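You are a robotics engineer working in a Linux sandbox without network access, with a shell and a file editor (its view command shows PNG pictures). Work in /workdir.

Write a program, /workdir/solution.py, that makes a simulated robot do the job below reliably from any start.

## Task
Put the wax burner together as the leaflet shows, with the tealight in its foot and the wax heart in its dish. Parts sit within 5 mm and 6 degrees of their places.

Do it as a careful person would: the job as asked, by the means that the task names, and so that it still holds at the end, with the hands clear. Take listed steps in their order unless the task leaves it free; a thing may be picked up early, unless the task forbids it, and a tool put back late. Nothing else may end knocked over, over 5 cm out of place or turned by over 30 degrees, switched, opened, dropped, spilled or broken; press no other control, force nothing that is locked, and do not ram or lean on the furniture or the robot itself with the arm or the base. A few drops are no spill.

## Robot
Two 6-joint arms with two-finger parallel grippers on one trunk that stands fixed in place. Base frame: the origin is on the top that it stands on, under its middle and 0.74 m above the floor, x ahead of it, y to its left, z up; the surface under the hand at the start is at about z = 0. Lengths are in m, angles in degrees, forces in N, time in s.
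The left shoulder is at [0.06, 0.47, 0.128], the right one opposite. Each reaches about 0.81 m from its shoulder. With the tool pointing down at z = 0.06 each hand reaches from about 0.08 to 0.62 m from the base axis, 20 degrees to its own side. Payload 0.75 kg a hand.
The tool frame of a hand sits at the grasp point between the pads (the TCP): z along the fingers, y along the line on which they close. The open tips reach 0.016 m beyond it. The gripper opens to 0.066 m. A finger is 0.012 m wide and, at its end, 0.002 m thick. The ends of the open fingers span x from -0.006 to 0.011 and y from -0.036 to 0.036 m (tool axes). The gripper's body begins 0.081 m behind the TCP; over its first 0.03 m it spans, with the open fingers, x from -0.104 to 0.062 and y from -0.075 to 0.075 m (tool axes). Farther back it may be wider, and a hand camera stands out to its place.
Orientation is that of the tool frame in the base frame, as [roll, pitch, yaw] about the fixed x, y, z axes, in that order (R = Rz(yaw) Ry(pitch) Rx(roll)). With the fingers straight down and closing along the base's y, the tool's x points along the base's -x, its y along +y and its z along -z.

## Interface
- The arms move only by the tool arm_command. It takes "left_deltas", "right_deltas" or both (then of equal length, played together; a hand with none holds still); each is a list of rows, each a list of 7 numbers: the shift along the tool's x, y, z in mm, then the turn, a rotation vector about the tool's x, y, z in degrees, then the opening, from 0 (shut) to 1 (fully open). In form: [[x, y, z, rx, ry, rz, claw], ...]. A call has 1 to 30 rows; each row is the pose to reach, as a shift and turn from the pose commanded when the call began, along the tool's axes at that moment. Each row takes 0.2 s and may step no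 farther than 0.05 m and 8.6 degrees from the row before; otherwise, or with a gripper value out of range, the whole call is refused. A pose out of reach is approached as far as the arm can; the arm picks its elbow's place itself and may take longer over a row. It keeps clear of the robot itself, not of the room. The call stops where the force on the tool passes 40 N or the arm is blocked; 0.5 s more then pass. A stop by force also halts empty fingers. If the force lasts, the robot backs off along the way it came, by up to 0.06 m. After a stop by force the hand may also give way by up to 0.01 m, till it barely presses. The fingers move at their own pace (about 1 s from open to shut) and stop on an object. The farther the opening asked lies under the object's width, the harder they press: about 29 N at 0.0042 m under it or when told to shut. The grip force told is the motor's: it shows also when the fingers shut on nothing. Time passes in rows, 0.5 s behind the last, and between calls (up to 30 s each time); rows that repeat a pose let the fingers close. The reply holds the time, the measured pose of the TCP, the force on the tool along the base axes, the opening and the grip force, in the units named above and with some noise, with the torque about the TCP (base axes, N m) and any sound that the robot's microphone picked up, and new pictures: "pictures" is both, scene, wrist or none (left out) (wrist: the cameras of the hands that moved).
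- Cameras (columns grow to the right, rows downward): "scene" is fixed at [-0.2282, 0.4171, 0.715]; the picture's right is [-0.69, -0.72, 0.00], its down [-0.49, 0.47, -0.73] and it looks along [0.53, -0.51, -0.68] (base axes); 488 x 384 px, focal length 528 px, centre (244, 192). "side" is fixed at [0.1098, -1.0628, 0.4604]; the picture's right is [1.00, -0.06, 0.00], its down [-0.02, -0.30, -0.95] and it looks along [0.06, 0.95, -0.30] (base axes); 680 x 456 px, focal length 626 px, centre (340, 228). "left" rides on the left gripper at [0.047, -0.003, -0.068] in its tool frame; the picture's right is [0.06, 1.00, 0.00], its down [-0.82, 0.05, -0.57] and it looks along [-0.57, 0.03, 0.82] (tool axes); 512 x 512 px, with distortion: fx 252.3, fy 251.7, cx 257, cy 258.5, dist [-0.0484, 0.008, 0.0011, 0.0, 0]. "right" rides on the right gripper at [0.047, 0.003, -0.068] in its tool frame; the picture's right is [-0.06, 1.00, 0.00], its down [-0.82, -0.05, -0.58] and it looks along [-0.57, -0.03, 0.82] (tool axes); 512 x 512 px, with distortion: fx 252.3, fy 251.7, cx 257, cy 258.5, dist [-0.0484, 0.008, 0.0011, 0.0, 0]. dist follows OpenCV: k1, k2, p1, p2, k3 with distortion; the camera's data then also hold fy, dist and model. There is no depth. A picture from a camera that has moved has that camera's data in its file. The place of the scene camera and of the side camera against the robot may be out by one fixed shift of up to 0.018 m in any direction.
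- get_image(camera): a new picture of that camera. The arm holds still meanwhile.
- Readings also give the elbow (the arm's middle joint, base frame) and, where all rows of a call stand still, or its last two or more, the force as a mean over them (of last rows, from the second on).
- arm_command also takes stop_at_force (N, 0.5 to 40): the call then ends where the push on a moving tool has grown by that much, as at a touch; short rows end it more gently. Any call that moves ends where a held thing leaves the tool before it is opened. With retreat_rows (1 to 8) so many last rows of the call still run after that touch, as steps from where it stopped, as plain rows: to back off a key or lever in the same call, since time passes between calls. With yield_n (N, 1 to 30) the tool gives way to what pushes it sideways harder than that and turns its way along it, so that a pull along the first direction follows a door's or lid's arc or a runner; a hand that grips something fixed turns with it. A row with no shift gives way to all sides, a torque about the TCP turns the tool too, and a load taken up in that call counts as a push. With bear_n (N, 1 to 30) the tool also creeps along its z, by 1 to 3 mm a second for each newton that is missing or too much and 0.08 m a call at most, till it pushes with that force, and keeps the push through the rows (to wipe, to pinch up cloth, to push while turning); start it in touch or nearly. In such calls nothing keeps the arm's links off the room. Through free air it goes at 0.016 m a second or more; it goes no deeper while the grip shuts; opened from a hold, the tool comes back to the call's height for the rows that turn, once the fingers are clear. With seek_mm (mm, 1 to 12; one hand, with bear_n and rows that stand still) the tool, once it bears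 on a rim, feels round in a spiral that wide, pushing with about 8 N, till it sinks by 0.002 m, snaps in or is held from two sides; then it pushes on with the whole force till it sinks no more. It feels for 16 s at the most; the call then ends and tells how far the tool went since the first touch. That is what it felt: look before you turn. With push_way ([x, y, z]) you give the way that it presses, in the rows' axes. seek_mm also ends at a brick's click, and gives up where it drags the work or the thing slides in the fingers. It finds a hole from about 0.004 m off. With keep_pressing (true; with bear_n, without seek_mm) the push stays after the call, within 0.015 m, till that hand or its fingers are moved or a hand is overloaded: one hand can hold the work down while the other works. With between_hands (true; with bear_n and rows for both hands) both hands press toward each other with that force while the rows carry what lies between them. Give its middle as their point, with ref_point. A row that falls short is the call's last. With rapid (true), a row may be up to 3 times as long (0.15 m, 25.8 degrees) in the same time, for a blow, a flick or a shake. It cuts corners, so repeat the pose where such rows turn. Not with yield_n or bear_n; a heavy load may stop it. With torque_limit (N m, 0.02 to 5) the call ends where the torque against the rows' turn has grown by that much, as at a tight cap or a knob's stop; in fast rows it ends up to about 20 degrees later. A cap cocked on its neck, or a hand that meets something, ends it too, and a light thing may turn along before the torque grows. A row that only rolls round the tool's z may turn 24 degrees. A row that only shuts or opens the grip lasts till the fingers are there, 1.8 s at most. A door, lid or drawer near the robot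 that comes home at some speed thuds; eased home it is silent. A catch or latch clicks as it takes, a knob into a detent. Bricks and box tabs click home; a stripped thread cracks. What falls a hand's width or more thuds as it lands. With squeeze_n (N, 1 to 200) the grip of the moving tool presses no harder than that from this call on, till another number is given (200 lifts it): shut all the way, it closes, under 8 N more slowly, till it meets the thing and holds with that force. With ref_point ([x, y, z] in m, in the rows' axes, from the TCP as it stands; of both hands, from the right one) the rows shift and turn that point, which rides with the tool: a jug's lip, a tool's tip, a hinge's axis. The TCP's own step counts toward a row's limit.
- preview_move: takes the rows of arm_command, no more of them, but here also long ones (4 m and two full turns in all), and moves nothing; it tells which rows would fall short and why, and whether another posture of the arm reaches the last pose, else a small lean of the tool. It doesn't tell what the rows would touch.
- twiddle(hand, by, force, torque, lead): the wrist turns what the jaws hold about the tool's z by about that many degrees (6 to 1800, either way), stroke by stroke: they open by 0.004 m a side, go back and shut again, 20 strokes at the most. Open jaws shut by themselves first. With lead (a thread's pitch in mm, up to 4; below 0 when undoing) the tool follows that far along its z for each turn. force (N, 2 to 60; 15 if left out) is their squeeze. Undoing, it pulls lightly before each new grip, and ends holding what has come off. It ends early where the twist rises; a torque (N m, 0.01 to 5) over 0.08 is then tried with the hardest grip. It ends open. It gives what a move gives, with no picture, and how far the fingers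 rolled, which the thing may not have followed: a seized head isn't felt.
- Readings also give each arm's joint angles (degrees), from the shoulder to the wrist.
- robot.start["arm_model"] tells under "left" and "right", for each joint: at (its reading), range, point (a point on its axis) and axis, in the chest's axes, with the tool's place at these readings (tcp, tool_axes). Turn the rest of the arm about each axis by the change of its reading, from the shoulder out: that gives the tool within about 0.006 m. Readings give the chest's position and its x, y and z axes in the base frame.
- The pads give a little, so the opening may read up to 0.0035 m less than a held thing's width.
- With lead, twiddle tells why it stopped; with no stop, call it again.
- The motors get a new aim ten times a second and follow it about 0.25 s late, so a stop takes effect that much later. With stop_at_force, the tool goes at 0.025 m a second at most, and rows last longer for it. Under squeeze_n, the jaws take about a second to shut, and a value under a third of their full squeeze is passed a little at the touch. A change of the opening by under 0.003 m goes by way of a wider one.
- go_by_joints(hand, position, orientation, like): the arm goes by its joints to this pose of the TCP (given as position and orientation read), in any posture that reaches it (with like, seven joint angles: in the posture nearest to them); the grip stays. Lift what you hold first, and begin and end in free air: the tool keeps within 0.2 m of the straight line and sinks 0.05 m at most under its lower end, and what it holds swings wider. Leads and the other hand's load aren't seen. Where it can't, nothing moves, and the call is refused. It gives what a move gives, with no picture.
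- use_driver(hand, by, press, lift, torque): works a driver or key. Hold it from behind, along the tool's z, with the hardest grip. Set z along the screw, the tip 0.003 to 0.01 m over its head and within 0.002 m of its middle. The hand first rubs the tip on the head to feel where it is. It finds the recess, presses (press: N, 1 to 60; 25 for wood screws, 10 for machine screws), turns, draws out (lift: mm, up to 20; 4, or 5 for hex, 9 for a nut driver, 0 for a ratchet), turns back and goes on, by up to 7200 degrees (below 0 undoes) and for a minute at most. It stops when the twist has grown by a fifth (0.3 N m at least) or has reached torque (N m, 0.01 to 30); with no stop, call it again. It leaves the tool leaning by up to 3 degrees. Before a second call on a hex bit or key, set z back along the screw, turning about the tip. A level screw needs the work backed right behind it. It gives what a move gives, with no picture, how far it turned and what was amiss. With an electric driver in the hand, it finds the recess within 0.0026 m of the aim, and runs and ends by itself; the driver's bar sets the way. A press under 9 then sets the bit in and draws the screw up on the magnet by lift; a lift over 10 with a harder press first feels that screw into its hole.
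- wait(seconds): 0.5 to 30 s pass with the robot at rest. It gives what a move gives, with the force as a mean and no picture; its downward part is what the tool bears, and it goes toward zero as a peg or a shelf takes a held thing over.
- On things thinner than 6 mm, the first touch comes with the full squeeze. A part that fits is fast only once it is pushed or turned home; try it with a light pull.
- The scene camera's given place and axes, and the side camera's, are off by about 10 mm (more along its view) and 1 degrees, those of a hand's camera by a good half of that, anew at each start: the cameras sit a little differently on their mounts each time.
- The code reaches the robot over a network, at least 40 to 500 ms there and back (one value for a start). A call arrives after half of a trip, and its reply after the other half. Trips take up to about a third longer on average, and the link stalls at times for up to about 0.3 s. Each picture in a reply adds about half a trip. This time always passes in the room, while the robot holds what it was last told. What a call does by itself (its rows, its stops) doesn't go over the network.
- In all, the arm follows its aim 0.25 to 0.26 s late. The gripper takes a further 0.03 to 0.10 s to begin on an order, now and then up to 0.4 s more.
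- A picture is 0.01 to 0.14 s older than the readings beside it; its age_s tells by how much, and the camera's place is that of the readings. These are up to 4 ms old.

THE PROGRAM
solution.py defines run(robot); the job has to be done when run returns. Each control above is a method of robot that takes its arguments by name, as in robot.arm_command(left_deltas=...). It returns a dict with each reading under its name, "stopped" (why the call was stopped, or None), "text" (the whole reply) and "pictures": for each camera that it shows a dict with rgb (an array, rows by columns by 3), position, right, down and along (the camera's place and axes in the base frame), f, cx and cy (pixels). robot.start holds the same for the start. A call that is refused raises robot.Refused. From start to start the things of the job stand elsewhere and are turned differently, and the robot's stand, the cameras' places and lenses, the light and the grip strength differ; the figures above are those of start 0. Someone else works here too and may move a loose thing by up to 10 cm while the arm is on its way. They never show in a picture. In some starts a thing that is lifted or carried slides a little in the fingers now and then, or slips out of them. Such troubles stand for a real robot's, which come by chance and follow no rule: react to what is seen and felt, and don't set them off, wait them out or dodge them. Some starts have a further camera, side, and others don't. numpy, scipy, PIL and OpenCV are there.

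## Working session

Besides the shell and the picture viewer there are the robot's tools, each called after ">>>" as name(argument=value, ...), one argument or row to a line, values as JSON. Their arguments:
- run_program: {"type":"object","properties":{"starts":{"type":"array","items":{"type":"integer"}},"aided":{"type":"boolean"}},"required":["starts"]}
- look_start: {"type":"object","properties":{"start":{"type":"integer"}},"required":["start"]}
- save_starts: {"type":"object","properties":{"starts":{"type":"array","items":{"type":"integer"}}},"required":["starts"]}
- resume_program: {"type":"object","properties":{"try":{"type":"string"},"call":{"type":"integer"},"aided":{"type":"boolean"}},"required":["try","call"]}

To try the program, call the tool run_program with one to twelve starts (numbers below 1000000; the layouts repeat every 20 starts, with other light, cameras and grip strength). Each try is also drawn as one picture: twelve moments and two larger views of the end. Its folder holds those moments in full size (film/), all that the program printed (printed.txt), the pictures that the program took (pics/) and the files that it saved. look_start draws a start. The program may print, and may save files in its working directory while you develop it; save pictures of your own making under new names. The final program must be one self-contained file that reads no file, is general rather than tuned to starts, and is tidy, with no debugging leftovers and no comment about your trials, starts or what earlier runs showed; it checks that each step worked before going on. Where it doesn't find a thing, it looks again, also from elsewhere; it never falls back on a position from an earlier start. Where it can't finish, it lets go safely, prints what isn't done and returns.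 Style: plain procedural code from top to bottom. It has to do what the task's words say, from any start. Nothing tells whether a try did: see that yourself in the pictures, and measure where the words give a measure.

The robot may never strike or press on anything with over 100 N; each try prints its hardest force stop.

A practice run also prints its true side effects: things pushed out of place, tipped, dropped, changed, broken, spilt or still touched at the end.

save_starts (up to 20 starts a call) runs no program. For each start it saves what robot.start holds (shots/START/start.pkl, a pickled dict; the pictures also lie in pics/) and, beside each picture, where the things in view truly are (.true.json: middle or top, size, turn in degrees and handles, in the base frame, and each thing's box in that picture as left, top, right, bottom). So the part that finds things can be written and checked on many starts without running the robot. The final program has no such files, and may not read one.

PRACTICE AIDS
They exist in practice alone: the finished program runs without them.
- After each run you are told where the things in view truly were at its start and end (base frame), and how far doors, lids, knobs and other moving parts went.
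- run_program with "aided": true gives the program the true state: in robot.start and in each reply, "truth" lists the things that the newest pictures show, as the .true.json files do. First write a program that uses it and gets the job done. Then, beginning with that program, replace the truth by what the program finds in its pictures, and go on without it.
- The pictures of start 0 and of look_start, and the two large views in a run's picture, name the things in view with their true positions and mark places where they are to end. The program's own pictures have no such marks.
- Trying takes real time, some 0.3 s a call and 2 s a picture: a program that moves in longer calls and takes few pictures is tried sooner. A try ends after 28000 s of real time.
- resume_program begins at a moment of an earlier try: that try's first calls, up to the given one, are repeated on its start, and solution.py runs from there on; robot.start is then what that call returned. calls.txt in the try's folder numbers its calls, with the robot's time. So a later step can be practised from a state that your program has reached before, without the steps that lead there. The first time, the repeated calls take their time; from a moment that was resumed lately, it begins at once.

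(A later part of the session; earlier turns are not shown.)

```bash
cd /workdir && cat src/50_job.py
```

```text
# ---------------------------------------------------------------- looking at the parts

def survey():
    """Ties both arms to the kit and notes where the parts lie; False if the kit isn't found."""
    for hand in HANDS:
        move(hand, shifted(tool_pose(hand), UP * max(0.0, 0.19 - tool_pose(hand)[2, 3])), lookout_pose(hand, PARKED))
        take_command(hand)
    for hand in HANDS:
        if not (arms[hand]["located"] or locate_kit(hand)):
            return False
        move(hand, lookout_pose(hand, PARKED))
    views = []
    for hand in HANDS:
        for lookout in LOOKOUTS[4:0:-1]:
            move(hand, within_reach(hand, lookout_pose(hand, lookout)))
            views.append(look(hand, kit_outline))
        move(hand, lookout_pose(hand, PARKED))
    world["parts"]["foot"] = frame(origin=UP * BOARD_TOP)
    for index, holder in enumerate(HOLDERS):
        world["parts"]["leg %d" % (index + 1)] = frame(origin=holder + UP * 0.01)
    for name in ("ring", "dish", "heart", "tealight"):
        pose, score = max((spot(name, view) for view in views), key=lambda fit: fit[1])
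        note("spotted", name, score, pose is not None and show(pose))  #DBG
        if score > 0.5:
            world["parts"][name] = pose
    return True


def view_of(name, *aim):
    """A view, as viewpoint takes it, from the hand that gets it best, with the other one out of the way."""
    options = {hand: viewpoint(hand, carried(lookout_pose(other(hand), PARKED), hand_balls(FULL_OPENING)), name, *aim)
               for hand in HANDS}
    hand = min(HANDS, key=lambda side: options[side][0] + 6 * length(step_between(tool_pose(side), options[side][1])[:3]))
    note(" viewpoint", hand, [round(o[0], 1) for o in options.values()])  #DBG
    park(other(hand))
    travel(hand, options[hand][1])
    set_opening(hand, FULL_OPENING)
    return look(hand)


def inspect(name):
    """Measures a part from two sides where it is thought to be; False if it isn't there."""
    kind, target = kind_of(name), middle_of(name)
    first, second = (42, 42) if kind == "leg" else (55, 75)
    views = [view_of(name, target, first, 25, 0.17)]
    views.append(view_of(name, target, second, -20, 0.17, unit(target - views[0]["camera"][:3, 3])))
    with_burner = length(target - middle_of("foot")) < 0.12 and follow_burner(views)
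    if name == "foot":
        return with_burner
    pose, score = fit_part(kind, world["parts"][name], views, spread(0.008, 10))
    note("INSPECT", name, show(pose), score)  #DBG
    keep("fit", (name, "inspect", pose, score, views))  #DBG
    if score > 0.55:
        world["parts"][name] = pose
    return score > 0.55


def find(name):
    """Looks for a part where it was last, and then all over the table, from two sides."""
    if name in world["parts"] and inspect(name):
        return True
    last = world["parts"].get(name, np.eye(4))
    places = [last[:3, 3] * [1, 1, 0]] + [np.array([x, y, 0]) for x in (-0.17, 0.07) for y in (-0.32, -0.11, 0.11, 0.32)]
    for swing in (-20, 30):
        for place in sorted(places, key=lambda place: length(place - places[0])):
            view = view_of(name, place, 70, swing, 0.27)
            pose, score = spot(name, view)
            note("SEARCH", name, place * 1000, score, pose is not None and show(pose))  #DBG
            if pose is not None: keep("fit", (name, "search", pose, score, [view]))  #DBG
            if score > 0.45:
                world["parts"][name] = pose
                if inspect(name):
                    return True
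                world["parts"][name] = last
    return False


def is_seated(name):
    shift, tilt, turn = miss_of(name, world["parts"][name])
    if length(shift) < 0.03: note("SEATED?", name, shift * 1000, tilt / DEG, turn / DEG)  #DBG
    return length(shift) < 0.004 and tilt < 5 * DEG and abs(turn) < 4 * DEG


# ---------------------------------------------------------------- moving the parts

def is_held(plan):
    return abs(opening_of(plan["hand"]) - plan["width"]) < min(0.006, 0.7 * plan["width"])


def let_go(plan):
    """Opens the hand and draws it back, and notes the part as lying where it was held."""
    hand = plan["hand"]
    world["parts"][plan["name"]], world["load"] = tool_pose(hand) @ plan["held"], None
    set_opening(hand, plan["after"])
    move(hand, raised(tool_pose(hand), 0.06), speed=0.05)


def pick_up(plan):
    """Steers the hand onto a part by its camera, grips and lifts it; False if it was gone or isn't held."""
    name, hand, grip, source = plan["name"], plan["hand"], plan["grip"], plan["source"]
    kind, pose = kind_of(name), source
    park(other(hand))
    travel(hand, raised(pose @ grip, 0.065 if kind == "leg" else 0.045))
    set_opening(hand, plan["before"])
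    for distance in (0.02, 0, 0, 0, 0, None):
        view = look(hand)
        guess = shifted(source, (pose[:3, 3] - source[:3, 3]) * [1, 1, 0])
        pose, score = fit_part(kind, guess, [view], spread(np.array([0.002, 0.002, 0.0005]), 0.4), (12, 7, 4, 2))
        miss = apply(inv(pose @ grip), tool_pose(hand)[:3, 3])
        note("  approach", show(pose), score, "miss", miss * 1000)  #DBG
        keep("fit", (name, "approach", pose, score, [view]))  #DBG
        if score < 0.35 or distance is None or length(miss / [0.002, 0.002, 0.0017]) < 1:
            break
        move(hand, raised(pose @ grip, max(distance, 0.012)), raised(pose @ grip, distance), speed=0.04)
    if score >= 0.35 and length(miss) < 0.005:
        set_opening(hand, 0, SQUEEZE)
    if arms[hand]["opening"] > 0 or not is_held(plan):
        set_opening(hand, plan["before"])
        move(hand, raised(tool_pose(hand), 0.05), speed=0.05)
        return False
    del world["parts"][name]
    world["load"], plan["held"] = plan, shifted(inv(grip), -miss * [1, 0, 1])
    outward = (pose[:3, 3] - middle_of("foot")) * [1, 1, 0]
    under_ring = "ring" in world["seated"] and length(outward) > 0.05
    aside = unit(outward) * max(0, RADIUS["ring"] + RADIUS[kind] + 0.015 - length(outward)) * under_ring
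    move(hand, *(shifted(tool_pose(hand), aside + UP * height) for height in (0.008, 0.03)), speed=0.04)
    return True


def watch(plan):
    """Measures the burner and the held part with both cameras; gives the part's pose, or None if one isn't seen."""
    name, kind, hand = plan["name"], kind_of(plan["name"]), plan["hand"]
    views = [look(hand), look(other(hand))]
    with_burner = follow_burner(views)
    if kind in ("tealight", "heart"):
        views.pop()  # the fingers hide these from the side
    pose, score = fit_held(kind, tool_pose(hand), plan["held"], views)
    shift, tilt, turn = miss_of(name, pose); note("  WATCH", name, shift * 1000, tilt / DEG, turn / DEG, "score", score, "slid", show(step_between(tool_pose(hand) @ plan["held"], pose)), "w", opening_of(hand) * 1000)  #DBG
    keep("fit", (name, "watch", pose, score, views))  #DBG
    if not is_held(plan):
        raise InterruptedError("the part has left the fingers")
    return pose if with_burner and score > 0.33 else None


def put_in(plan):
    """Lowers the held part into its seat, aims again where it lands on the rim, and lets go."""
    name, kind, hand = plan["name"], kind_of(plan["name"]), plan["hand"]
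    depth, turned = DEPTH[kind], inv(seat_of(name)) @ plan["target"]
    load = carried(plan["held"], part_balls(kind))
    travel(hand, shifted(plan["target"], UP * (depth + 0.018)) @ inv(plan["held"]), load)
    travel(other(hand), viewpoint(other(hand), balls_of(hand), name, plan["target"][:3, 3] + UP * depth, 30, 0, 0.2)[1])
    set_opening(other(hand), FULL_OPENING)
    bias, margin = np.zeros(3), min(depth, 0.012)
    for tries in range(7):
        pose = watch(plan)
        if pose is None:
            return
        plan["held"] = inv(tool_pose(hand)) @ pose
        goal = shifted(seat_of(name) @ turned, -bias) @ inv(plan["held"])
        gap = clearance(carried(goal, hand_balls(plan["width"])), obstacles(), balls_of(other(hand)))
        if gap < -0.006 or strain(hand, joints_for(hand, goal)) == np.inf:
            note("  UNFIT", gap * 1000)  #DBG
            return
        move(hand, shifted(goal, UP * (depth + 0.008)), speed=0.04)
        move(hand, shifted(goal, UP * 0.4 * (margin - 0.007)), speed=0.02, touching=True)
        pose = watch(plan)
        felt, _, turn = miss_of(name, tool_pose(hand) @ plan["held"])
        seen, tilt, _ = (felt, 0, 0) if pose is None else miss_of(name, pose)
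        inside = max(seen[2] + 0.7 * RADIUS[kind] * tilt, felt[2]) < (0.54 + 0.04 * tries) * margin
        play = 0.0016 + 0.0003 * tries if kind in ("dish", "heart") else 0.005
        note("  PECK", name, tries, inside, "felt", felt * 1000, "gap", gap * 1000)  #DBG
        if inside and length(felt[:2]) < play and abs(turn) < 3 * DEG:
            let_go(plan)
            world["parts"][name] = shifted(seat_of(name) @ turned, felt * [1, 1, 0])
            return
        if kind in ("tealight", "dish") and tilt > 3.5 * DEG:
            bias[:2] -= 0.0008 * unit(pose[:2, 2])  # the side that stands up is the one on the rim
        else:
            bias[:2] += np.clip(0.5 * felt[:2], -0.001, 0.001)
        move(hand, shifted(tool_pose(hand), UP * max(0.008, depth + 0.01 - felt[2])), speed=0.04)


def set_down(plan, target):
    """Lowers the held part to the ground under the target, turned like the target, and lets go."""
    hand, load = plan["hand"], carried(plan["held"], part_balls(kind_of(plan["name"])))
    goal = target @ inv(plan["held"])
    balls = carried(goal, np.vstack([load, hand_balls(plan["width"])]))
    goal = shifted(goal, UP * (ground_at(target[:3, 3]) + 0.001 - (balls[:, 2] - balls[:, 3]).min()))
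    park(other(hand))
    travel(hand, shifted(goal, UP * 0.025), load)
    move(hand, goal, speed=0.02, touching=True)
    let_go(plan)


def free_hands():
    """Brings a stopped arm back under command, notes where a lost part fell, and lays down a held one."""
    plan = world["load"]
    if plan and not is_held(plan):
        let_go(plan)
        pose = world["parts"][plan["name"]]
        shift = miss_of(plan["name"], pose)[0]
        pose[2, 3] = pose[2, 3] - shift[2] if length(shift[:2]) < 0.01 else ground_at(pose[:3, 3])
    for hand, arm in arms.items():
        if arm["stopped"]:
            move(hand, raised(tool_pose(hand), 0.03), speed=0.05, touching=True)
            take_command(hand)
            arm["stopped"] = False
    if world["load"]:
        pose = tool_pose(plan["hand"]) @ plan["held"]
        set_down(plan, frame(pose[:3, :3], free_place(kind_of(plan["name"]), plan["source"][:3, 3])))


# ---------------------------------------------------------------- the job

def get_ready():
    """Surveys the table, again if an arm stops on its way."""
    for _ in range(ATTEMPTS):
        with suppress(InterruptedError, world["robot"].Refused):
            free_hands()
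            return survey()
    return False


def bring(name):
    """Takes a part to its seat, or first to a free place if no good grip serves at both ends."""
    plan = direct = plan_move(name, [seat_of(name)])
    if direct["cost"] > 6:
        detour = plan_detour(name)
        if detour["cost"] + (100 if name in world["regripped"] else 3) < direct["cost"]:
            plan = detour
    if plan["cost"] < np.inf and pick_up(plan):
        if plan is direct:
            put_in(plan)
        else:
            set_down(plan, plan["target"])
            world["regripped"].append(name)


def has_support(name):
    """Looks whether the foot and the parts that are to bear this one are still in place."""
    covered = length(miss_of(name, world["parts"][name])[0]) < 0.04
    supports = [] if covered else SUPPORTS.get(name, [])
    if not find("foot"):
        return False
    shifted_ones = [support for support in supports if not (inspect(support) and is_seated(support))]
    world["seated"] = [part for part in world["seated"] if part not in shifted_ones]
    return not shifted_ones


def still_to_do():
    return [name for name in SEATS if name not in world["seated"]]


def assemble():
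    """Works through the leaflet. Each part is brought again, if need be, until it is seen in its seat."""
    rounds, brought = [], []
    while still_to_do() and rounds.count(still_to_do()[0]) <= ATTEMPTS:
        name = still_to_do()[0]
        if name not in rounds: checkpoint(name)  #DBG
        rounds.append(name)
        with suppress(InterruptedError, world["robot"].Refused):
            free_hands()
            if not find(name):
                return
            if is_seated(name):
                world["seated"].append(name)
            elif rounds.count(name) <= ATTEMPTS and (name not in brought or has_support(name)):
                brought.append(name)
                bring(name)


def withdraw():
    """Ends with both hands empty and away from the burner."""
    for _ in range(ATTEMPTS):
        with suppress(InterruptedError, world["robot"].Refused):
            free_hands()
            for hand in HANDS:
                park(hand)
            return


def run(robot):
    world.update(robot=robot, reply=robot.start, parts={}, seated=[], regripped=[], load=None)
    if resumed(): assemble(); withdraw(); return print(still_to_do())  #DBG
    truths(robot.start)  #DBG
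    for hand in HANDS:
        set_up_arm(hand)
    if get_ready():
        assemble()
        withdraw()
    note("END", world["seated"], world["reply"]["clock"])  #DBG
    print("Not put in place: " + ", ".join(still_to_do()) if still_to_do() else "The wax burner is put together.")
def checkpoint(name):  #DBG
    note("CHECKPOINT", name, world["reply"]["clock"]); keep("checkpoint", (name, arms, world))  #DBG
def resumed():  #DBG
    if "STATE" in globals():  #DBG
        a, w = pickle.loads(bytes.fromhex(STATE)); arms.update(a); world.update(w); return True  #DBG
class suppress(suppress):  #DBG
    def __exit__(self, kind, reason, trace):  #DBG
        if kind: note("STOP", kind.__name__, reason)  #DBG
        return super().__exit__(kind, reason, trace)  #DBG
```

```bash
cd /workdir && cat src/10_base.py
```

```text
"""Puts the wax burner together: tealight, three legs, ring, dish, heart.

All places are given in the kit frame: its origin is on the table under the middle of
the burner's foot, x points across the board toward the leaflet, z up. Every picture of
a hand camera is matched against the kit's edges, which corrects that arm's readings.
Lengths are in metres and angles in radians; poses are 4 x 4 matrices.
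"""
from contextlib import suppress
from functools import partial

import cv2
import numpy as np
from scipy.spatial.transform import Rotation
import pickle  #DBG

DEG = np.pi / 180
HANDS = ("left", "right")
UP = np.array([0.0, 0.0, 1.0])

# The board and what stands around it.
BOARD_HALF, BOARD_TOP = np.array([0.1297, 0.2997]), 0.009
MAT_HALF, MAT_TOP = np.array([0.126, 0.2963]), 0.0094
HOLDERS = [np.array([-0.07, y, 0]) for y in (0.13, 0.185, 0.24)]
HOLDER_RADIUS, HOLDER_TOP = 0.0128, 0.026
RESTS = [np.array([x, y, 0]) for x in np.linspace(0.012, 0.088, 13) for y in (0.141, 0.229)]  # bars under the ring
REST_RADIUS, REST_TOP = 0.008, 0.023
LEAFLET_EDGE, LEAFLET_LEAN = 0.15, 35 * DEG
POST = [(0, 0.062, 0.05), (0, 0.11, 0.036), (-0.01, 0.2, 0.03), (-0.045, 0.4, 0.035)]  # between the arms: x, top, radius
WALL = 0.615  # how far to the side an elbow may go

# The parts. Each has its origin in the middle of its underside.
RADIUS = {"foot": 0.062, "tealight": 0.019, "leg": 0.005, "ring": 0.056, "dish": 0.042, "heart": 0.02}
HEIGHT = {"foot": 0.022, "tealight": 0.016, "leg": 0.096, "ring": 0.008, "dish": 0.029, "heart": 0.016}
HOLES = [0.046 * np.array([np.cos(a), np.sin(a), 0]) for a in np.radians([0, 120, 240])]  # in foot and ring
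RING_INSIDE, DISH_INSIDE, DISH_FLARE = 0.034, 0.0384, 6 * DEG
HALF_HEART = np.array([[-15.3, 0], [-11.3, -5], [-7, -10], [-2.7, -14], [1.3, -16.5], [6, -17.7], [10.3, -17.1],
                       [13.7, -14.7], [15.1, -10.8], [14.5, -7], [12.4, -3.5], [9.5, 0]]) / 1000
PERIOD = {"foot": 120 * DEG, "ring": 120 * DEG, "heart": 360 * DEG}  # the other parts are round

# The steps of the leaflet: where each part sits in the foot's frame, and how deep it sinks into what holds it.
SEATS = {"tealight": UP * 0.015,
         "leg 1": HOLES[2] + UP * 0.008, "leg 2": HOLES[0] + UP * 0.008, "leg 3": HOLES[1] + UP * 0.008,
         "ring": UP * 0.094, "dish": UP * 0.092, "heart": UP * 0.098}
DEPTH = {"tealight": 0.007, "leg": 0.014, "ring": 0.01, "dish": 0.01, "heart": 0.023}
SUPPORTS = {"ring": ["leg 1", "leg 2", "leg 3"], "dish": ["ring"], "heart": ["dish"]}
ATTEMPTS = 8  # for each part

# The hands.
FULL_OPENING = 0.066
SQUEEZE = 20  # N
PAD = np.array([0.003, 0.0, 0.011])  # where the fingers hold a part, in the tool frame
# A finger from its end up: z, least and greatest x, thickness, and the room that it is given.
FINGER_SECTIONS = np.array([[16, -3, 9, 2, 0], [8, -6, 11, 5, 1], [0, -8, 12, 9, 2], [-10, -11, 14, 13, 3],
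                            [-25, -16, 17, 20, 5], [-45, -20, 20, 29, 8], [-65, -20, 20, 36, 10]]) / 1000
JOINT_LAG = np.radians([0.13, 0.52, 0.41, 0.15, 0.2, 0.16])  # how far friction holds a joint back
JOINT_SAG = np.radians([0, 0.75, 0.51, 0, 0.04, 0])  # how far the arm's weight bends it

# Poses of the left hand in the robot's frame, mirrored for the right: x, y, z, heading and tilt in degrees.
PARKED = (0.31, 0.36, 0.24, -20, 0)
LOOKOUTS = [(0.28, 0.09, 0.25, -20, 0), (0.17, 0.12, 0.24, 0, 0), (0.29, 0.28, 0.22, -10, -12),
            (0.22, 0.12, 0.17, -60, 20), (0.32, 0.14, 0.17, -100, 5), (0.36, 0.12, 0.24, 0, -5),
            (0.2, 0.25, 0.19, -50, -20), (0.21, 0.04, 0.22, -50, 0)]

arms = {}  # by hand: the arm's model and what has been learnt of its errors
world = {}  # the robot, its last reply and the places of the parts


def note(*words):  #DBG
    np.set_printoptions(suppress=True, linewidth=220, precision=2)  #DBG
    with open("log.txt", "a") as f:  #DBG
        print("[%d]" % world.get("calls", 0), *[round(float(w), 2) if isinstance(w, float) else w for w in words], file=f)  #DBG
#DBG
#DBG
def show(pose):  #DBG
    x = np.r_[pose[:3, 3], Rotation.from_matrix(pose[:3, :3]).as_euler("zyx")[::-1]] if np.ndim(pose) == 2 else pose  #DBG
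    return "(" + " ".join("%.1f" % v for v in x[:3] * 1000) + " | " + " ".join("%.1f" % v for v in x[3:] / DEG) + ")"  #DBG
#DBG
#DBG
def keep(name, thing):  #DBG
    def slim(t):  #DBG
        if isinstance(t, dict):  #DBG
            return {k: slim(v) for k, v in t.items() if k not in ("image", "clear", "robot", "reply")}  #DBG
        return [slim(v) for v in t] if isinstance(t, (list, tuple)) else t  #DBG
    with open("keep.pkl", "ab") as f:  #DBG
        pickle.dump((world.get("calls", 0), name, slim(thing)), f)  #DBG
#DBG
#DBG
def truths(reply):  #DBG
    for t in reply.get("truth") or []:  #DBG
        if "ring" in t["name"] and "kit0" not in world: world["kit0"] = np.array(t["centre"]) - [.05, .185, .027]  #DBG
    known = world.setdefault("truth", [])  #DBG
    for t in reply.get("truth") or []:  #DBG
        line = "%s %s yaw %s tilt %s" % (t["name"], np.round((np.array(t["centre"]) - world.get("kit0", 0)) * 1000).astype(int), t["yaw"], t["tilt"])  #DBG
        if line not in known: known.append(line); note("   TRUE", line)  #DBG
#DBG
#DBG
# ---------------------------------------------------------------- poses

def rot(vector):
    return cv2.Rodrigues(np.asarray(vector, float))[0]


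def frame(axes=np.eye(3), origin=(0, 0, 0)):
    pose = np.eye(4)
    pose[:3, :3], pose[:3, 3] = axes, origin
    return pose


def spin(angle):
    return frame(rot(UP * angle))


def inv(pose):
    return frame(pose[:3, :3].T, -pose[:3, :3].T @ pose[:3, 3])


def apply(pose, points):
    return np.asarray(points) @ pose[:3, :3].T + pose[:3, 3]


def shifted(pose, shift):
    return frame(pose[:3, :3], pose[:3, 3] + shift)


def nudged(pose, step):
    """The pose shifted by step[:3] and turned about its own origin by step[3:]."""
    return frame(rot(step[3:]) @ pose[:3, :3], pose[:3, 3] + step[:3])


def step_between(start, end):
    turn = Rotation.from_matrix(end[:3, :3] @ start[:3, :3].T).as_rotvec()
    return np.r_[end[:3, 3] - start[:3, 3], turn]


def length(vectors):
    return np.linalg.norm(vectors, axis=-1)


def unit(vectors):
    return vectors / (length(vectors)[..., None] + 1e-12)


def wrapped(angle, period=2 * np.pi):
    return (angle + period / 2) % period - period / 2


def tilt_of(pose):
    return np.arccos(np.clip(pose[2, 2], -1, 1))


def spread(shift, turn):
    """Covariance of a pose from its standard deviations, in metres and degrees."""
    return np.diag(np.r_[np.ones(3) * shift, np.ones(3) * turn * DEG] ** 2)


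# ---------------------------------------------------------------- the arms' model

def other(hand):
    return HANDS[1 - HANDS.index(hand)]


def read_pose(hand):
    reply = world["reply"]
    axes = Rotation.from_euler("xyz", reply[hand + "_orientation"], degrees=True).as_matrix()
    return frame(axes, reply[hand + "_position"])


def opening_of(hand):
    return world["reply"][hand + "_gripper_width"]


def forward(arm, joints):
    """Tool pose for waist, shoulder, elbow, forearm roll, wrist pitch and wrist roll."""
    upper = rot([0, 0, joints[0]]) @ rot([0, joints[1], 0])
    fore = upper @ rot([0, joints[2], 0])
    wrist = fore @ rot([joints[3], 0, 0]) @ rot([0, joints[4], 0]) @ rot([joints[5], 0, 0])
    origin = arm["shoulder"] + arm["links"] @ np.array([upper[:, 0], fore[:, 0], wrist[:, 0]])
    return frame(wrist @ rot([0, np.pi / 2, 0]), origin)


def inverse(arm, pose, near=None):
    """Joints for a tool pose: with the wrist bent downward, or as close as can be to near."""
    upper, fore, hand = arm["links"]
    wrist = pose[:3, 3] - hand * pose[:3, 2] - arm["shoulder"]
    cosine = (wrist @ wrist - upper ** 2 - fore ** 2) / (2 * upper * fore)
    elbow = np.arccos(np.clip(cosine, -1, 1))
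    waist = np.arctan2(wrist[1], wrist[0])
    shoulder = -np.arctan2(wrist[2], length(wrist[:2]))
    shoulder -= np.arctan2(fore * np.sin(elbow), upper + fore * np.cos(elbow))
    rest = rot([0, -shoulder - elbow, 0]) @ rot([0, 0, -waist]) @ pose[:3, :3] @ rot([0, -np.pi / 2, 0])
    joints = np.array([waist, shoulder, elbow, np.arctan2(rest[1, 0], -rest[2, 0]),
                       np.arccos(np.clip(rest[0, 0], -1, 1)), np.arctan2(rest[0, 1], rest[0, 2])])
    if near is None:
        return joints
    flipped = joints * [1, 1, 1, 1, -1, 1] + [0, 0, 0, np.pi, 0, np.pi]
    return near + min(wrapped(joints - near), wrapped(flipped - near), key=length)


def true_pose(arm, joints, errors):
    """Tool pose in the kit frame. The errors are those of the base, the joints and the tool."""
    base, tool = nudged(np.eye(4), errors[:6]), nudged(np.eye(4), errors[12:])
    return base @ arm["base"] @ forward(arm, joints + errors[6:12]) @ tool


def joints_for(hand, pose, near=None):
    arm = arms[hand]
    errors = arm["errors"]
    base, tool = nudged(np.eye(4), errors[:6]), nudged(np.eye(4), errors[12:])
    return inverse(arm, inv(base @ arm["base"]) @ pose @ inv(tool), near) - errors[6:12]


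def tool_pose(hand):
    arm = arms[hand]
    return true_pose(arm, arm["joints"], arm["errors"])


def shoulder_of(hand):
    return apply(arms[hand]["base"], arms[hand]["shoulder"])


def forget_errors(hand, base):
    deviations = np.r_[0.02, 0.02, 0.005, np.radians([0.4, 0.4, 4]),
                       np.radians([0.6, 0.8, 0.8, 2.5, 2.5, 2.5]), [0.001] * 3, [0.5 * DEG] * 3]
    arms[hand].update(base=base, errors=np.zeros(18), doubt=np.diag(deviations ** 2))


def set_up_arm(hand):
    start = world["reply"]
    model, picture = start["arm_model"][hand], start["pictures"][hand]
    chain = np.array([model["point"][1], model["point"][3], model["point"][5], model["tcp"]])
    axes = Rotation.from_matrix(np.array([picture[k] for k in ("right", "down", "along")]).T)
    arm = arms[hand] = {
        "shoulder": chain[0] + start["chest position"],
        "links": length(np.diff(chain, axis=0)),
        "lens": np.r_[picture["f"], picture["fy"], picture["cx"] - 0.5, picture["cy"] - 0.5, picture["dist"][:4]],
        "mount": inv(read_pose(hand)) @ frame(axes.as_matrix(), picture["position"]),
        "gains": np.ones(3, np.float32),
        "command": read_pose(hand),
        "opening": FULL_OPENING,
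        "sag": np.zeros(6),
        "located": False,
        "stopped": False,
    }
    arm["joints"] = inverse(arm, read_pose(hand))
    forget_errors(hand, np.eye(4))


def finger_balls(side, opening):
    """A finger's corners in the tool frame, each with the room that it is given."""
    return np.array([[x, side * (opening / 2 + y), z, room] for z, front, back, thickness, room in FINGER_SECTIONS
                     for x in (front, back) for y in (0, thickness)])


# ---------------------------------------------------------------- moving

def take_reply(reply):
    world["reply"] = reply
    for hand, arm in arms.items():
        arm["joints"] = wrapped(inverse(arm, read_pose(hand), arm["joints"]))
    world["calls"] = world.get("calls", 0) + 1  #DBG
    for line in reply["text"].split("\n"):  #DBG
        if not line.startswith(("left_", "right_", "chest", "clock", "left joints", "right joints")): note("TEXT", line)  #DBG


def send(hand, commands, **options):
    """Plays commanded tool poses (robot frame) at the present opening; a stop raises InterruptedError."""
    arm = arms[hand]
    while commands:
        batch, commands = commands[:30], commands[30:]
        steps = [step_between(np.eye(4), inv(arm["command"]) @ command) for command in batch]
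        rows = [np.r_[step[:3] * 1000, step[3:] / DEG, arm["opening"] / FULL_OPENING].tolist() for step in steps]
        try:
            take_reply(world["robot"].arm_command(**{hand + "_deltas": rows}, **options))
            stopped = world["reply"]["stopped"] or "out of reach" in world["reply"]["text"]
        except world["robot"].Refused:
            stopped = True
        if stopped:
            arm.update(command=command_for(arm, arm["joints"], 0), stopped=True)
            raise InterruptedError("the %s arm has stopped short" % hand)
        arm["command"] = batch[-1]


def way_through(hand, joints, goals, stride):
    """Joint angles along straight lines from these joints through the goals."""
    arm, way = arms[hand], []
    for goal in goals:
        first, last = joints, joints_for(hand, goal)
        origin = true_pose(arm, first, arm["errors"])[:3, 3]
        shift = goal[:3, 3] - origin
        count = int(max(length(shift) / stride, np.abs(last - first).sum() / (7.5 * DEG))) + 1
        for share in np.r_[0.2, 1:count + 1] / count:
            axes = true_pose(arm, first + share * (last - first), arm["errors"])[:3, :3]
            joints = joints_for(hand, frame(axes, origin + share * shift), joints)
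            way.append(joints)
    return way


def command_for(arm, joints, sense):
    """The pose to command so that the joints, turning in this sense, get there in spite of sag and lag."""
    load = np.ones(6)
    load[1] = arm["links"][:2] @ np.cos(np.cumsum(joints[1:3])) / 0.35
    return forward(arm, joints - arm["sag"] + load * (JOINT_LAG * sense - JOINT_SAG))


def move(hand, *goals, speed=0.15, touching=False):
    """Takes the tool through the goals on straight lines, and learns from how far it fell short."""
    arm = arms[hand]
    joints, sense, commands, travel = arm["joints"], np.zeros(6), [], 0.0
    for ahead in way_through(hand, joints, goals, 0.2 * speed):
        sense = np.clip(sense + (ahead - joints) / (0.05 * DEG), -1, 1)
        joints, travel = ahead, travel + length(ahead - joints)
        commands.append(command_for(arm, joints, sense))
    send(hand, commands + commands[-1:] * 3 + [command_for(arm, joints, 0)])
    arm["doubt"][12:, 12:] += spread(0.0003, 0.06) * min(travel, 1.0)
    keep("move", (hand, arm["joints"] - joints, sense, travel, arm["sag"].copy(), touching, goals, joints))  #DBG
    note("  move", hand, show(goals[-1]), "miss", show(step_between(goals[-1], tool_pose(hand))), "F", world["reply"][hand + "_ft_force"], "w", opening_of(hand) * 1000)  #DBG
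    if not touching:
        arm["sag"] += [0.05, 0.25, 0.2, 0.05, 0.1, 0.05] * np.clip(arm["joints"] - joints, -0.4 * DEG, 0.4 * DEG)


def take_command(hand):
    """Gives the commanded pose outright, as all later moves are told relative to it."""
    pose = arms[hand]["command"]
    angles = Rotation.from_matrix(pose[:3, :3]).as_euler("xyz", degrees=True)
    take_reply(world["robot"].go_by_joints(hand=hand, position=pose[:3, 3].tolist(), orientation=angles.tolist(),
                                           like=world["reply"][hand + "_joint angles"]))


def set_opening(hand, opening, squeeze=200):
    arm = arms[hand]
    if opening != arm["opening"]:
        arm["opening"] = opening
        send(hand, [arm["command"]] * 5, squeeze_n=squeeze)
        note("  grip", hand, opening * 1000.0, "->", opening_of(hand) * 1000, world["reply"][hand + "_gripper_force"])  #DBG


def pointing(heading, tilt, place):
    """Tool pose at a place, facing along a heading and tilted that way from straight down."""
    return frame(rot(UP * heading) @ rot([0, np.pi - tilt, 0]), place)
```

```bash
cd /workdir && cat src/20_vision.py
```

```text
# ---------------------------------------------------------------- pictures

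def project(view, points):
    fx, fy, cx, cy, k1, k2, p1, p2 = view["lens"]
    local = apply(inv(view["camera"]), points)
    depth = np.maximum(local[..., 2], 1e-4)
    x, y = np.clip(local[..., 0] / depth, -3, 3), np.clip(local[..., 1] / depth, -3, 3)
    square = x * x + y * y
    radial = 1 + k1 * square + k2 * square ** 2
    return np.stack([fx * (x * radial + 2 * p1 * x * y + p2 * (square + 2 * x * x)) + cx,
                     fy * (y * radial + 2 * p2 * x * y + p1 * (square + 2 * y * y)) + cy], -1)


def colours_at(view, pixels):
    """Colours at a two-dimensional array of pixels."""
    return cv2.remap(view["image"], pixels.astype(np.float32), None, cv2.INTER_CUBIC,
                     borderMode=cv2.BORDER_REPLICATE).clip(0)


def in_sight(view, pixels):
    rows, columns = view["clear"].shape
    index = np.clip(np.round(pixels).astype(int), 0, [columns - 1, rows - 1])
    return view["clear"][index[..., 1], index[..., 0]]


def tone(colours):
    """Brightness, and the logarithms of red and of blue over green."""
    logs = np.log(colours + 4)
    return colours.mean(-1), logs[..., 0] - logs[..., 1], logs[..., 2] - logs[..., 1]


def is_foot(light, red, blue):
    return (light > 60) & ((red > 0.08) | (light > 230)) & (red < 0.42) & (np.abs(blue) < 0.14)


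def is_mat(light, red, blue):
    return (light > 35) & (np.abs(red) < 0.15) & (blue > -0.09) & (blue < 0.2)


def is_board_rim(light, red, blue):
    return (light > 70) & (red > -0.02) & (red < 0.25) & (blue < -0.09) & (blue > -0.45)


def is_wood(light, red, blue):
    return (light > 20) & (red > 0.15) & (blue < -0.1) & (blue > -0.6) & (red + blue > -0.12)


def is_brass(light, red, blue):
    return (light > 20) & (red > -0.02) & (blue < -0.33) & (red + blue < -0.2)


def is_dish(light, red, blue):
    return (light > 20) & (red < -0.12) & (blue < -0.09) & (red + blue < -0.29)


def is_heart(light, red, blue):
    return (light > 25) & (red > 0.3) & (blue > 0.11)


def is_tealight(light, red, blue):
    return (light > 40) & (red > -0.02) & (red < 0.16) & (blue > -0.2) & ((blue < -0.025) | (light > 235))


def find_edges(view, pixels, normals, reach, rule):
    """Along each normal, the strongest edge whose inner and outer tones pass the rule."""
    steps = np.arange(-reach - 2.5, reach + 2.51, 0.5)
    lines = pixels[:, None] + normals[:, None] * steps[:, None]
    across = (normals[:, ::-1] * [1, -1])[:, None]
    colours = sum(colours_at(view, lines + side * across) for side in (-0.8, 0, 0.8)) / 3
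    slope = length(colours[:, 6:-2] - colours[:, 2:-6])
    before, here, after, steps = slope[:, :-2], slope[:, 1:-1], slope[:, 2:], steps[5:-5]
    peaks = (here >= before) & (here > after) & (here > 8) & rule(tone(colours[:, 1:-9]), tone(colours[:, 9:-1]))
    score = peaks * here * (1 - 0.5 * (steps / reach) ** 2)
    best = np.arange(len(pixels)), score.argmax(1)
    bend = np.maximum(2 * here[best] - before[best] - after[best], 1e-6)
    hits = pixels + normals * (steps[best[1]] + 0.25 * (after[best] - before[best]) / bend)[:, None]
    return hits, (score[best] > 0) & in_sight(view, hits)


def match_outline(view, outline, pose, reach):
    """Pairs outline points with edges: the points, their edges, their normals and the number in sight."""
    pairs, tried = [(np.zeros((0, 3)), np.zeros((0, 2)), np.zeros((0, 2)))], 0
    for points, outward, along, rule in outline(apply(inv(pose), view["camera"][:3, 3])):
        pixels, out, ahead = (project(view, apply(pose, points + 1e-4 * d)) for d in (0, outward, along))
        normals = unit((ahead - pixels)[:, ::-1] * [1, -1])
        normals *= np.sign((normals * (out - pixels)).sum(1))[:, None]
        seen = in_sight(view, pixels)
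        if seen.any():
            hits, found = find_edges(view, pixels[seen], normals[seen], reach, rule)
            pairs.append((points[seen][found], hits[found], normals[seen][found]))
            tried += seen.sum()
    return [np.vstack(column) for column in zip(*pairs)] + [tried]


def fit_pose(outline, guess, doubt, views, reaches=(8, 5, 3, 2)):
    """Fits an outline to the edges in the views, starting from a guess with that covariance.

    Gives the pose, its covariance, and for each view the number and share of matched points.
    """
    pose, prior = guess, np.linalg.inv(doubt)
    for reach in reaches:
        matches = [match_outline(view, outline, pose, reach) for view in views]
        for scale in np.array([1, 0.6, 0.4, 0.25, 0.2]) * reach:
            weight, pull, counts = prior.copy(), prior @ step_between(pose, guess), []
            for view, (points, hits, normals, _) in zip(views, matches):
                placed = apply(pose, points)
                pixels = project(view, placed)
                misses = ((hits - pixels) * normals).sum(1)
                slope = np.stack([((project(view, placed + 1e-5 * axis) - pixels) * normals).sum(1) / 1e-5
                                  for axis in np.eye(3)], 1)
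                slope = np.c_[slope, np.cross(placed - pose[:3, 3], slope)]
                trust = 1 / (1 + (misses / scale) ** 2) / max(0.6, scale) ** 2
                weight += slope.T @ (slope * trust[:, None])
                pull += slope.T @ (misses * trust)
                counts.append((np.abs(misses) < 1).sum())
            pose = nudged(pose, np.linalg.solve(weight, pull))
    counts = np.array(counts)
    return pose, np.linalg.inv(weight), counts, counts / np.maximum([m[3] for m in matches], 1)


def top_view(view, height, low, high, cell):
    """The picture laid on a level plane: its points, their colours, and which are in sight."""
    x, y = np.meshgrid(np.arange(low[0], high[0], cell), np.arange(low[1], high[1], cell), indexing="ij")
    points = np.stack([x, y, np.full_like(x, height)], -1)
    pixels = project(view, points)
    return points, colours_at(view, pixels), in_sight(view, pixels)


# ---------------------------------------------------------------- outlines
# An outline gives, for the eye's place in the thing's frame, a list of edges:
# points, outward directions, directions along the edge, and a rule for the tones.

def circle(middle, radius, count):
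    angles = np.arange(count) * 2 * np.pi / count
    outward = np.c_[np.cos(angles), np.sin(angles), np.zeros(count)]
    return middle + radius * outward, outward, np.cross(UP, outward)


def arc(middle, radius, count, eye, low, high):
    """That part of a circle whose outward direction faces the eye by between low and high."""
    points, outward, along = circle(middle, radius, count)
    facing = (unit(eye - points) * outward).sum(1)
    chosen = (facing > low) & (facing < high)
    return points[chosen], outward[chosen], along[chosen]


def segment(start, end, outward, count):
    points = np.linspace(start, end, count + 2)[1:-1]
    return points, np.tile(outward, (count, 1)), np.tile(unit(points[1] - points[0]), (count, 1))


def border_of(colour):
    return lambda inner, outer: colour(*inner) & ~colour(*outer)


def silhouette(eye, lower, upper, rule, sides=4):
    """Silhouette of the solid between two closed level curves."""
    (bottom, outward, along), top = lower, upper[0]
    wall = unit(np.cross(along, top - bottom))
    facing = ((eye - top) * wall).sum(1) > 0
    edges = []
    for points, face in ((top, UP), (bottom, -UP)):
        chosen = facing != ((eye - points[0]) @ face > 0)
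        edges.append((points[chosen], wall[chosen] + face, along[chosen], rule))
    for index in np.flatnonzero(facing != np.roll(facing, 1)) if sides else ():
        edges.append((*segment(bottom[index], top[index], outward[index], sides), rule))
    return edges


def board_outline(eye):
    edges = [(*circle(holder + UP * HOLDER_TOP, HOLDER_RADIUS, 16),
              lambda inner, outer: (inner[0] > 1.1 * outer[0]) & (inner[2] > -0.2) & is_mat(*outer))
             for holder in HOLDERS]
    for outward in np.array([[1, 0, 0], [-1, 0, 0], [0, 1, 0], [0, -1, 0]]):
        half = np.cross(UP, outward) * np.r_[MAT_HALF - 0.012, 0]
        count = int(length(half) / 0.004)
        middle = outward * np.r_[MAT_HALF, 0] + UP * MAT_TOP
        edges.append((*segment(middle - half, middle + half, outward, count),
                      lambda inner, outer: is_mat(*inner) & is_board_rim(*outer)))
        middle = outward * np.r_[BOARD_HALF, 0] + UP * BOARD_TOP
        if (middle - eye) @ outward > 0:
            edges.append((*segment(middle - half, middle + half, outward, count),
                          lambda inner, outer: is_board_rim(*inner) & (outer[1] < inner[1] - 0.06)))
    return edges


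def foot_outline(eye):
    top = UP * HEIGHT["foot"]
    edges = [(*arc(top, RADIUS["foot"] - 0.0002, 120, eye, -1, -0.02),
              lambda inner, outer: is_foot(*inner) & is_mat(*outer) & (inner[0] > outer[0])),
             (*arc(top, RADIUS["foot"], 120, eye, 0.15, 1),
              lambda inner, outer: is_foot(*inner) & is_foot(*outer) & (inner[0] > outer[0]))]
    for hole in HOLES:
        edges.append((*arc(top + hole, 0.0062, 20, eye, -0.1, 1),
                      lambda inner, outer: is_foot(*outer) & (inner[0] < 0.8 * outer[0]) & (inner[2] > -0.2)))
    return edges


def placed(outline, place, eye):
    return [(points + place, *rest) for points, *rest in outline(eye - place)]


def kit_outline(eye):
    """The board with the foot in its middle."""
    return board_outline(eye) + placed(foot_outline, UP * BOARD_TOP, eye)


def tealight_outline(eye, hovering=False):
    """The wax. The shiny cup's lower edge shows only while it hovers over the dark recess."""
    edges = [(*circle(UP * 0.0154, 0.0187, 60),
              lambda inner, outer: is_tealight(*inner) & (~is_tealight(*outer) | (inner[0] > 1.2 * outer[0]))),
             (*arc(0 * UP, RADIUS["tealight"], 90, eye, 0.25, 1), lambda inner, outer: inner[0] > 1.5 * outer[0])]
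    return edges if hovering else edges[:1]


def leg_outline(eye, sunk=0.0):
    """A leg with its pin, without the length that is sunk in a hole."""
    def brass(inner, outer):
        return (inner[1] > 0) & (inner[2] < -0.16) & (inner[2] < outer[2] - 0.14) & (outer[2] > -0.4)

    bottom, shoulder = (circle(UP * z, 0.0049, 28) for z in (sunk, 0.086))
    root, neck, tip = (circle(UP * z, radius, 16) for z, radius in ((0.089, 0.003), (0.093, 0.003), (0.096, 0.0013)))
    top, end, *sides = silhouette(eye, bottom, shoulder, brass, 36)
    point, _, *taper = silhouette(eye, neck, tip, brass, 3)
    return [top, *sides, point, *taper, *silhouette(eye, root, neck, brass, 3)[2:]] + [end] * (sunk == 0)


def ring_outline(eye):
    def hollow(inner, outer):
        return is_wood(*outer) & ((inner[0] < 0.75 * outer[0]) | ~is_wood(*inner))

    top = UP * HEIGHT["ring"]
    edges = silhouette(eye, circle(0 * UP, RADIUS["ring"], 100), circle(top, RADIUS["ring"], 100), border_of(is_wood), 0)
    edges.append((*circle(top, RING_INSIDE, 60), hollow))
    return edges + [(*circle(top + hole, 0.004, 14), hollow) for hole in HOLES]


def dish_outline(eye):
    rim, _, *sides = silhouette(eye, circle(UP * 0.011, 0.04, 100), circle(UP * 0.028, 0.042, 100), border_of(is_dish))
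    return [
        rim, *sides,
        (*arc(UP * 0.029, 0.0422, 100, eye, 0.45, 1), lambda inner, outer: is_dish(*inner) & (inner[0] > 1.1 * outer[0])),
        (*arc(UP * 0.029, DISH_INSIDE, 100, eye, 0, 1), lambda inner, outer: is_dish(*inner) & (inner[0] < 0.9 * outer[0]))]


def heart_outline(eye):
    def pink(inner, outer):
        return (inner[1] > 0.2) & (outer[1] < 0.12)

    corners = np.c_[np.vstack([HALF_HEART, HALF_HEART[-2::-1] * [1, -1]]), np.zeros(2 * len(HALF_HEART) - 1)]
    sides = [segment(a, b, unit(np.cross(b - a, UP)), 4) for a, b in zip(corners, corners[1:])]
    points, outward, along = (np.vstack(column) for column in zip(*sides))
    top, facing = points + UP * HEIGHT["heart"], (unit(eye - points) * outward).sum(1)
    far, near = facing < 0.03, facing > 0.2
    return [(top[far], outward[far] + UP, along[far], lambda *tones: pink(*tones) | border_of(is_heart)(*tones)),
            (top[near], outward[near], along[near], lambda inner, outer: is_heart(*inner) & (outer[1] > 0.2)),
            (points[~far], outward[~far] - UP, along[~far], pink)]


OUTLINE = {"foot": foot_outline, "tealight": tealight_outline, "leg": leg_outline,
           "ring": ring_outline, "dish": dish_outline, "heart": heart_outline}
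COLOUR = {"foot": is_foot, "tealight": is_tealight, "leg": is_brass,
          "ring": is_wood, "dish": is_dish, "heart": is_heart}


def finger_corners(side, opening):
    """A finger's silhouette, from its back over its end to its inner face, in the tool frame."""
    corners = np.array([[13.81, 13.21, -10], [8.65, 1.61, 16], [8.65, 0, 16], [-1.29, 0, 16], [-14.37, 3.66, -20]])
    return (corners / 1000 + [0, opening / 2, 0]) * [1, side, 1]


def finger_edges(opening):
    edges = []
    for side in (1, -1):
        back, end, near, far, inside = finger_corners(side, opening)
        for edge in (segment(back, end, UP, 16), segment(near, far, [0, -side, 0], 6),
                     segment(far, inside, [0, -side, 0], 16)):
            edges.append((*edge, lambda inner, outer: (inner[0] < 90) & (outer[0] > inner[0] + 20)))
    return edges


# ---------------------------------------------------------------- where the hands are

def clear_of_fingers(hand, view):
    """Mask of the picture without its border and the fingers of either hand."""
    own, rows = dict(view, camera=arms[hand]["mount"]), len(view["image"])
    hidden = np.ones(view["image"].shape[:2], np.uint8)
    hidden[1:-1, 1:-1] = 0
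    for side in (1, -1):
        back, end, near, far, inside = finger_corners(side, opening_of(hand))
        root = end + 1.7 * (back - end)
        border = project(own, [root + [0, side * 0.1, 0], root, end, near, far, inside, far + 2.2 * (inside - far)])
        border = np.vstack([border, [border[-1, 0], 2 * rows], [border[0, 0], 2 * rows]])
        cv2.fillPoly(hidden, [np.round(border).astype(np.int32)], 1)
        corners = apply(tool_pose(other(hand)), finger_balls(side, opening_of(other(hand)))[:, :3])
        if all(arm["located"] for arm in arms.values()) and apply(inv(view["camera"]), corners)[:, 2].min() > 0.03:
            cv2.fillPoly(hidden, [cv2.convexHull(np.round(project(view, corners)).astype(np.int32))], 1)
    return cv2.dilate(hidden, np.ones((7, 7), np.uint8)) == 0


def look(hand, landmarks=board_outline):
    """A new view from the hand's camera, placed in the kit frame."""
    arm = arms[hand]
    reply = world["robot"].get_image(camera=hand)
    image = reply["pictures"][hand]["rgb"] * arm["gains"]
    world["calls"] = world.get("calls", 0) + 1; truths(reply)  #DBG
    if world["calls"] < 7: note("KEYS", list(reply))  #DBG
    view = {"image": image, "lens": arm["lens"], "camera": tool_pose(hand) @ arm["mount"]}
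    view["clear"] = clear_of_fingers(hand, view)
    view["id"] = world["calls"]  #DBG
    cv2.imwrite("v%03d.png" % view["id"], np.dstack([(image / arm["gains"])[..., ::-1].round(), 254 + view["clear"]]).astype(np.uint8))  #DBG
    view.update(hand=hand, gains=arm["gains"].copy())  #DBG
    if arm["located"]:
        correct_arm(hand, view, landmarks, (6, 3, 2))
    keep("view", (view, arm))  #DBG
    return view


def correct_arm(hand, view, landmarks, reaches):
    """Updates the arm's errors from where the view shows the kit (a Kalman filter)."""
    arm = arms[hand]
    arm["doubt"][12:, 12:] += spread(0.0002, 0.05)
    tool = tool_pose(hand)
    effect = np.array([step_between(np.eye(4), tool @ inv(true_pose(arm, arm["joints"], arm["errors"] + change)))
                       for change in 1e-5 * np.eye(18)]).T / 1e-5
    before = effect @ arm["doubt"] @ effect.T
    kit, after, counts, shares = fit_pose(landmarks, np.eye(4), before, [view], reaches)
    if counts[0] < 30 or shares[0] < 0.2:
        note("  kit NOT SEEN", hand, counts, shares)  #DBG
        return 0.0
    gain = arm["doubt"] @ effect.T @ np.linalg.inv(before)
    arm["errors"] += gain @ step_between(np.eye(4), kit)
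    arm["doubt"] -= gain @ (before - after) @ gain.T
    arm["errors"] += gain @ step_between(np.eye(4), tool_pose(hand) @ inv(tool) @ kit)
    view["camera"] = tool_pose(hand) @ arm["mount"]
    note("  kit", hand, counts, shares, "tool moved", show(step_between(tool, tool_pose(hand))))  #DBG
    return shares[0]


def find_mount(hand):
    """Finds where the camera sits on the hand from how it sees the open fingers."""
    arm = arms[hand]
    view = look(hand)
    view.update(camera=arm["mount"], clear=np.ones_like(view["clear"]))
    edges = finger_edges(opening_of(hand))
    points, outward = (np.vstack([edge[k] for edge in edges]) for k in (0, 1))
    shifts = np.mgrid[-20:21:1.5, -20:21:1.5, -36:46:3].reshape(3, -1).T / 1000 @ arm["mount"][:3, :3].T
    inner, outer = (np.log(colours_at(view, project(view, points + side * outward + shifts[:, None])).mean(-1) + 10)
                    for side in (-0.0015, 0.0015))
    likely = shifts[np.argsort(np.clip(outer - inner, -0.7, 0.7).sum(1))[-20:]]
    fits = [fit_pose(lambda eye: edges, frame(origin=shift), spread(0.01, 0.4), [view]) for shift in likely]
    fingers, _, _, shares = max(fits, key=lambda fit: fit[3][0])
    note("mount", hand, show(inv(fingers)), shares)  #DBG
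    if shares[0] > 0.85:
        arm["mount"] = inv(fingers) @ arm["mount"]
    return shares[0] > 0.85


def spot_kit(view):
    """Rough pose of the kit in a view placed in the robot's frame, or None."""
    cell, height = 0.004, BOARD_TOP + HEIGHT["foot"]
    points, colours, seen = top_view(view, height, (-0.02, -0.42), (0.58, 0.42), cell)
    _, red, blue = tone(colours)
    tints = np.dstack([(tint - np.median(tint[seen])) * seen for tint in (red, blue)])
    radius = length(np.mgrid[-19:20, -19:20].T) * cell
    pattern = np.dstack([0.2 * (radius < RADIUS["foot"]), -0.35 * (radius < 0.02)])
    score = cv2.matchTemplate(tints.astype(np.float32), pattern.astype(np.float32), cv2.TM_CCOEFF_NORMED)
    row, column = np.unravel_index(score.argmax(), score.shape)
    middle = points[row + 19, column + 19] * [1, 1, 0]
    note("spot kit", score.max().item(), middle * 1000)  #DBG
    if score.max() < 0.55:
        return None
    # The holes are the darkest spots of the foot; the board's front edge faces the robot.
    poses = [shifted(spin(angle), middle) for angle in np.radians(np.arange(-60, 60, 2))]
    spots = np.vstack([np.outer(np.linspace(0.85, 1.15, 7), hole) for hole in HOLES]) + UP * height
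    light = colours_at(view, project(view, np.array([apply(pose, spots) for pose in poses])))
    return poses[light.mean((1, 2)).argmin()]


def balance_colours(hand, view):
    """Sets the camera's colour gains so that the mat around the foot is grey."""
    pixels = project(view, np.array([circle(UP * MAT_TOP, radius, 60)[0] for radius in (0.095, 0.105, 0.115)]))
    colours = colours_at(view, pixels)[in_sight(view, pixels)] + 4
    gains = (np.median(colours[:, 1:2] / colours, axis=0) * [1, 1, 1.02]).astype(np.float32)
    arms[hand]["gains"] = arms[hand]["gains"] * gains
    view["image"] = view["image"] * gains
    note("gains", hand, arms[hand]["gains"])  #DBG


def locate_kit(hand):
    """Looks for the kit from above, from several places if need be, and ties the arm to it."""
    arm, mounted = arms[hand], find_mount(hand)
    for lookout in LOOKOUTS:
        move(hand, lookout_pose(hand, lookout))
        mounted = mounted or find_mount(hand)
        view = look(hand)
        kit = spot_kit(view)
        if kit is None or not mounted:
            continue
        forget_errors(hand, inv(kit))
        view["camera"] = tool_pose(hand) @ arm["mount"]
        balance_colours(hand, view)
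        if correct_arm(hand, view, kit_outline, (14, 14, 10, 8, 5, 3, 2)) > 0.45:
            arm["located"] = True
            return True
        forget_errors(hand, np.eye(4))
        arm["gains"] = np.ones(3, np.float32)
    return False


def lookout_pose(hand, lookout):
    x, y, z, heading, tilt = lookout
    side = np.sign(arms[hand]["shoulder"][1])
    return arms[hand]["base"] @ pointing(side * heading * DEG, tilt * DEG, [x, side * y, z])
```

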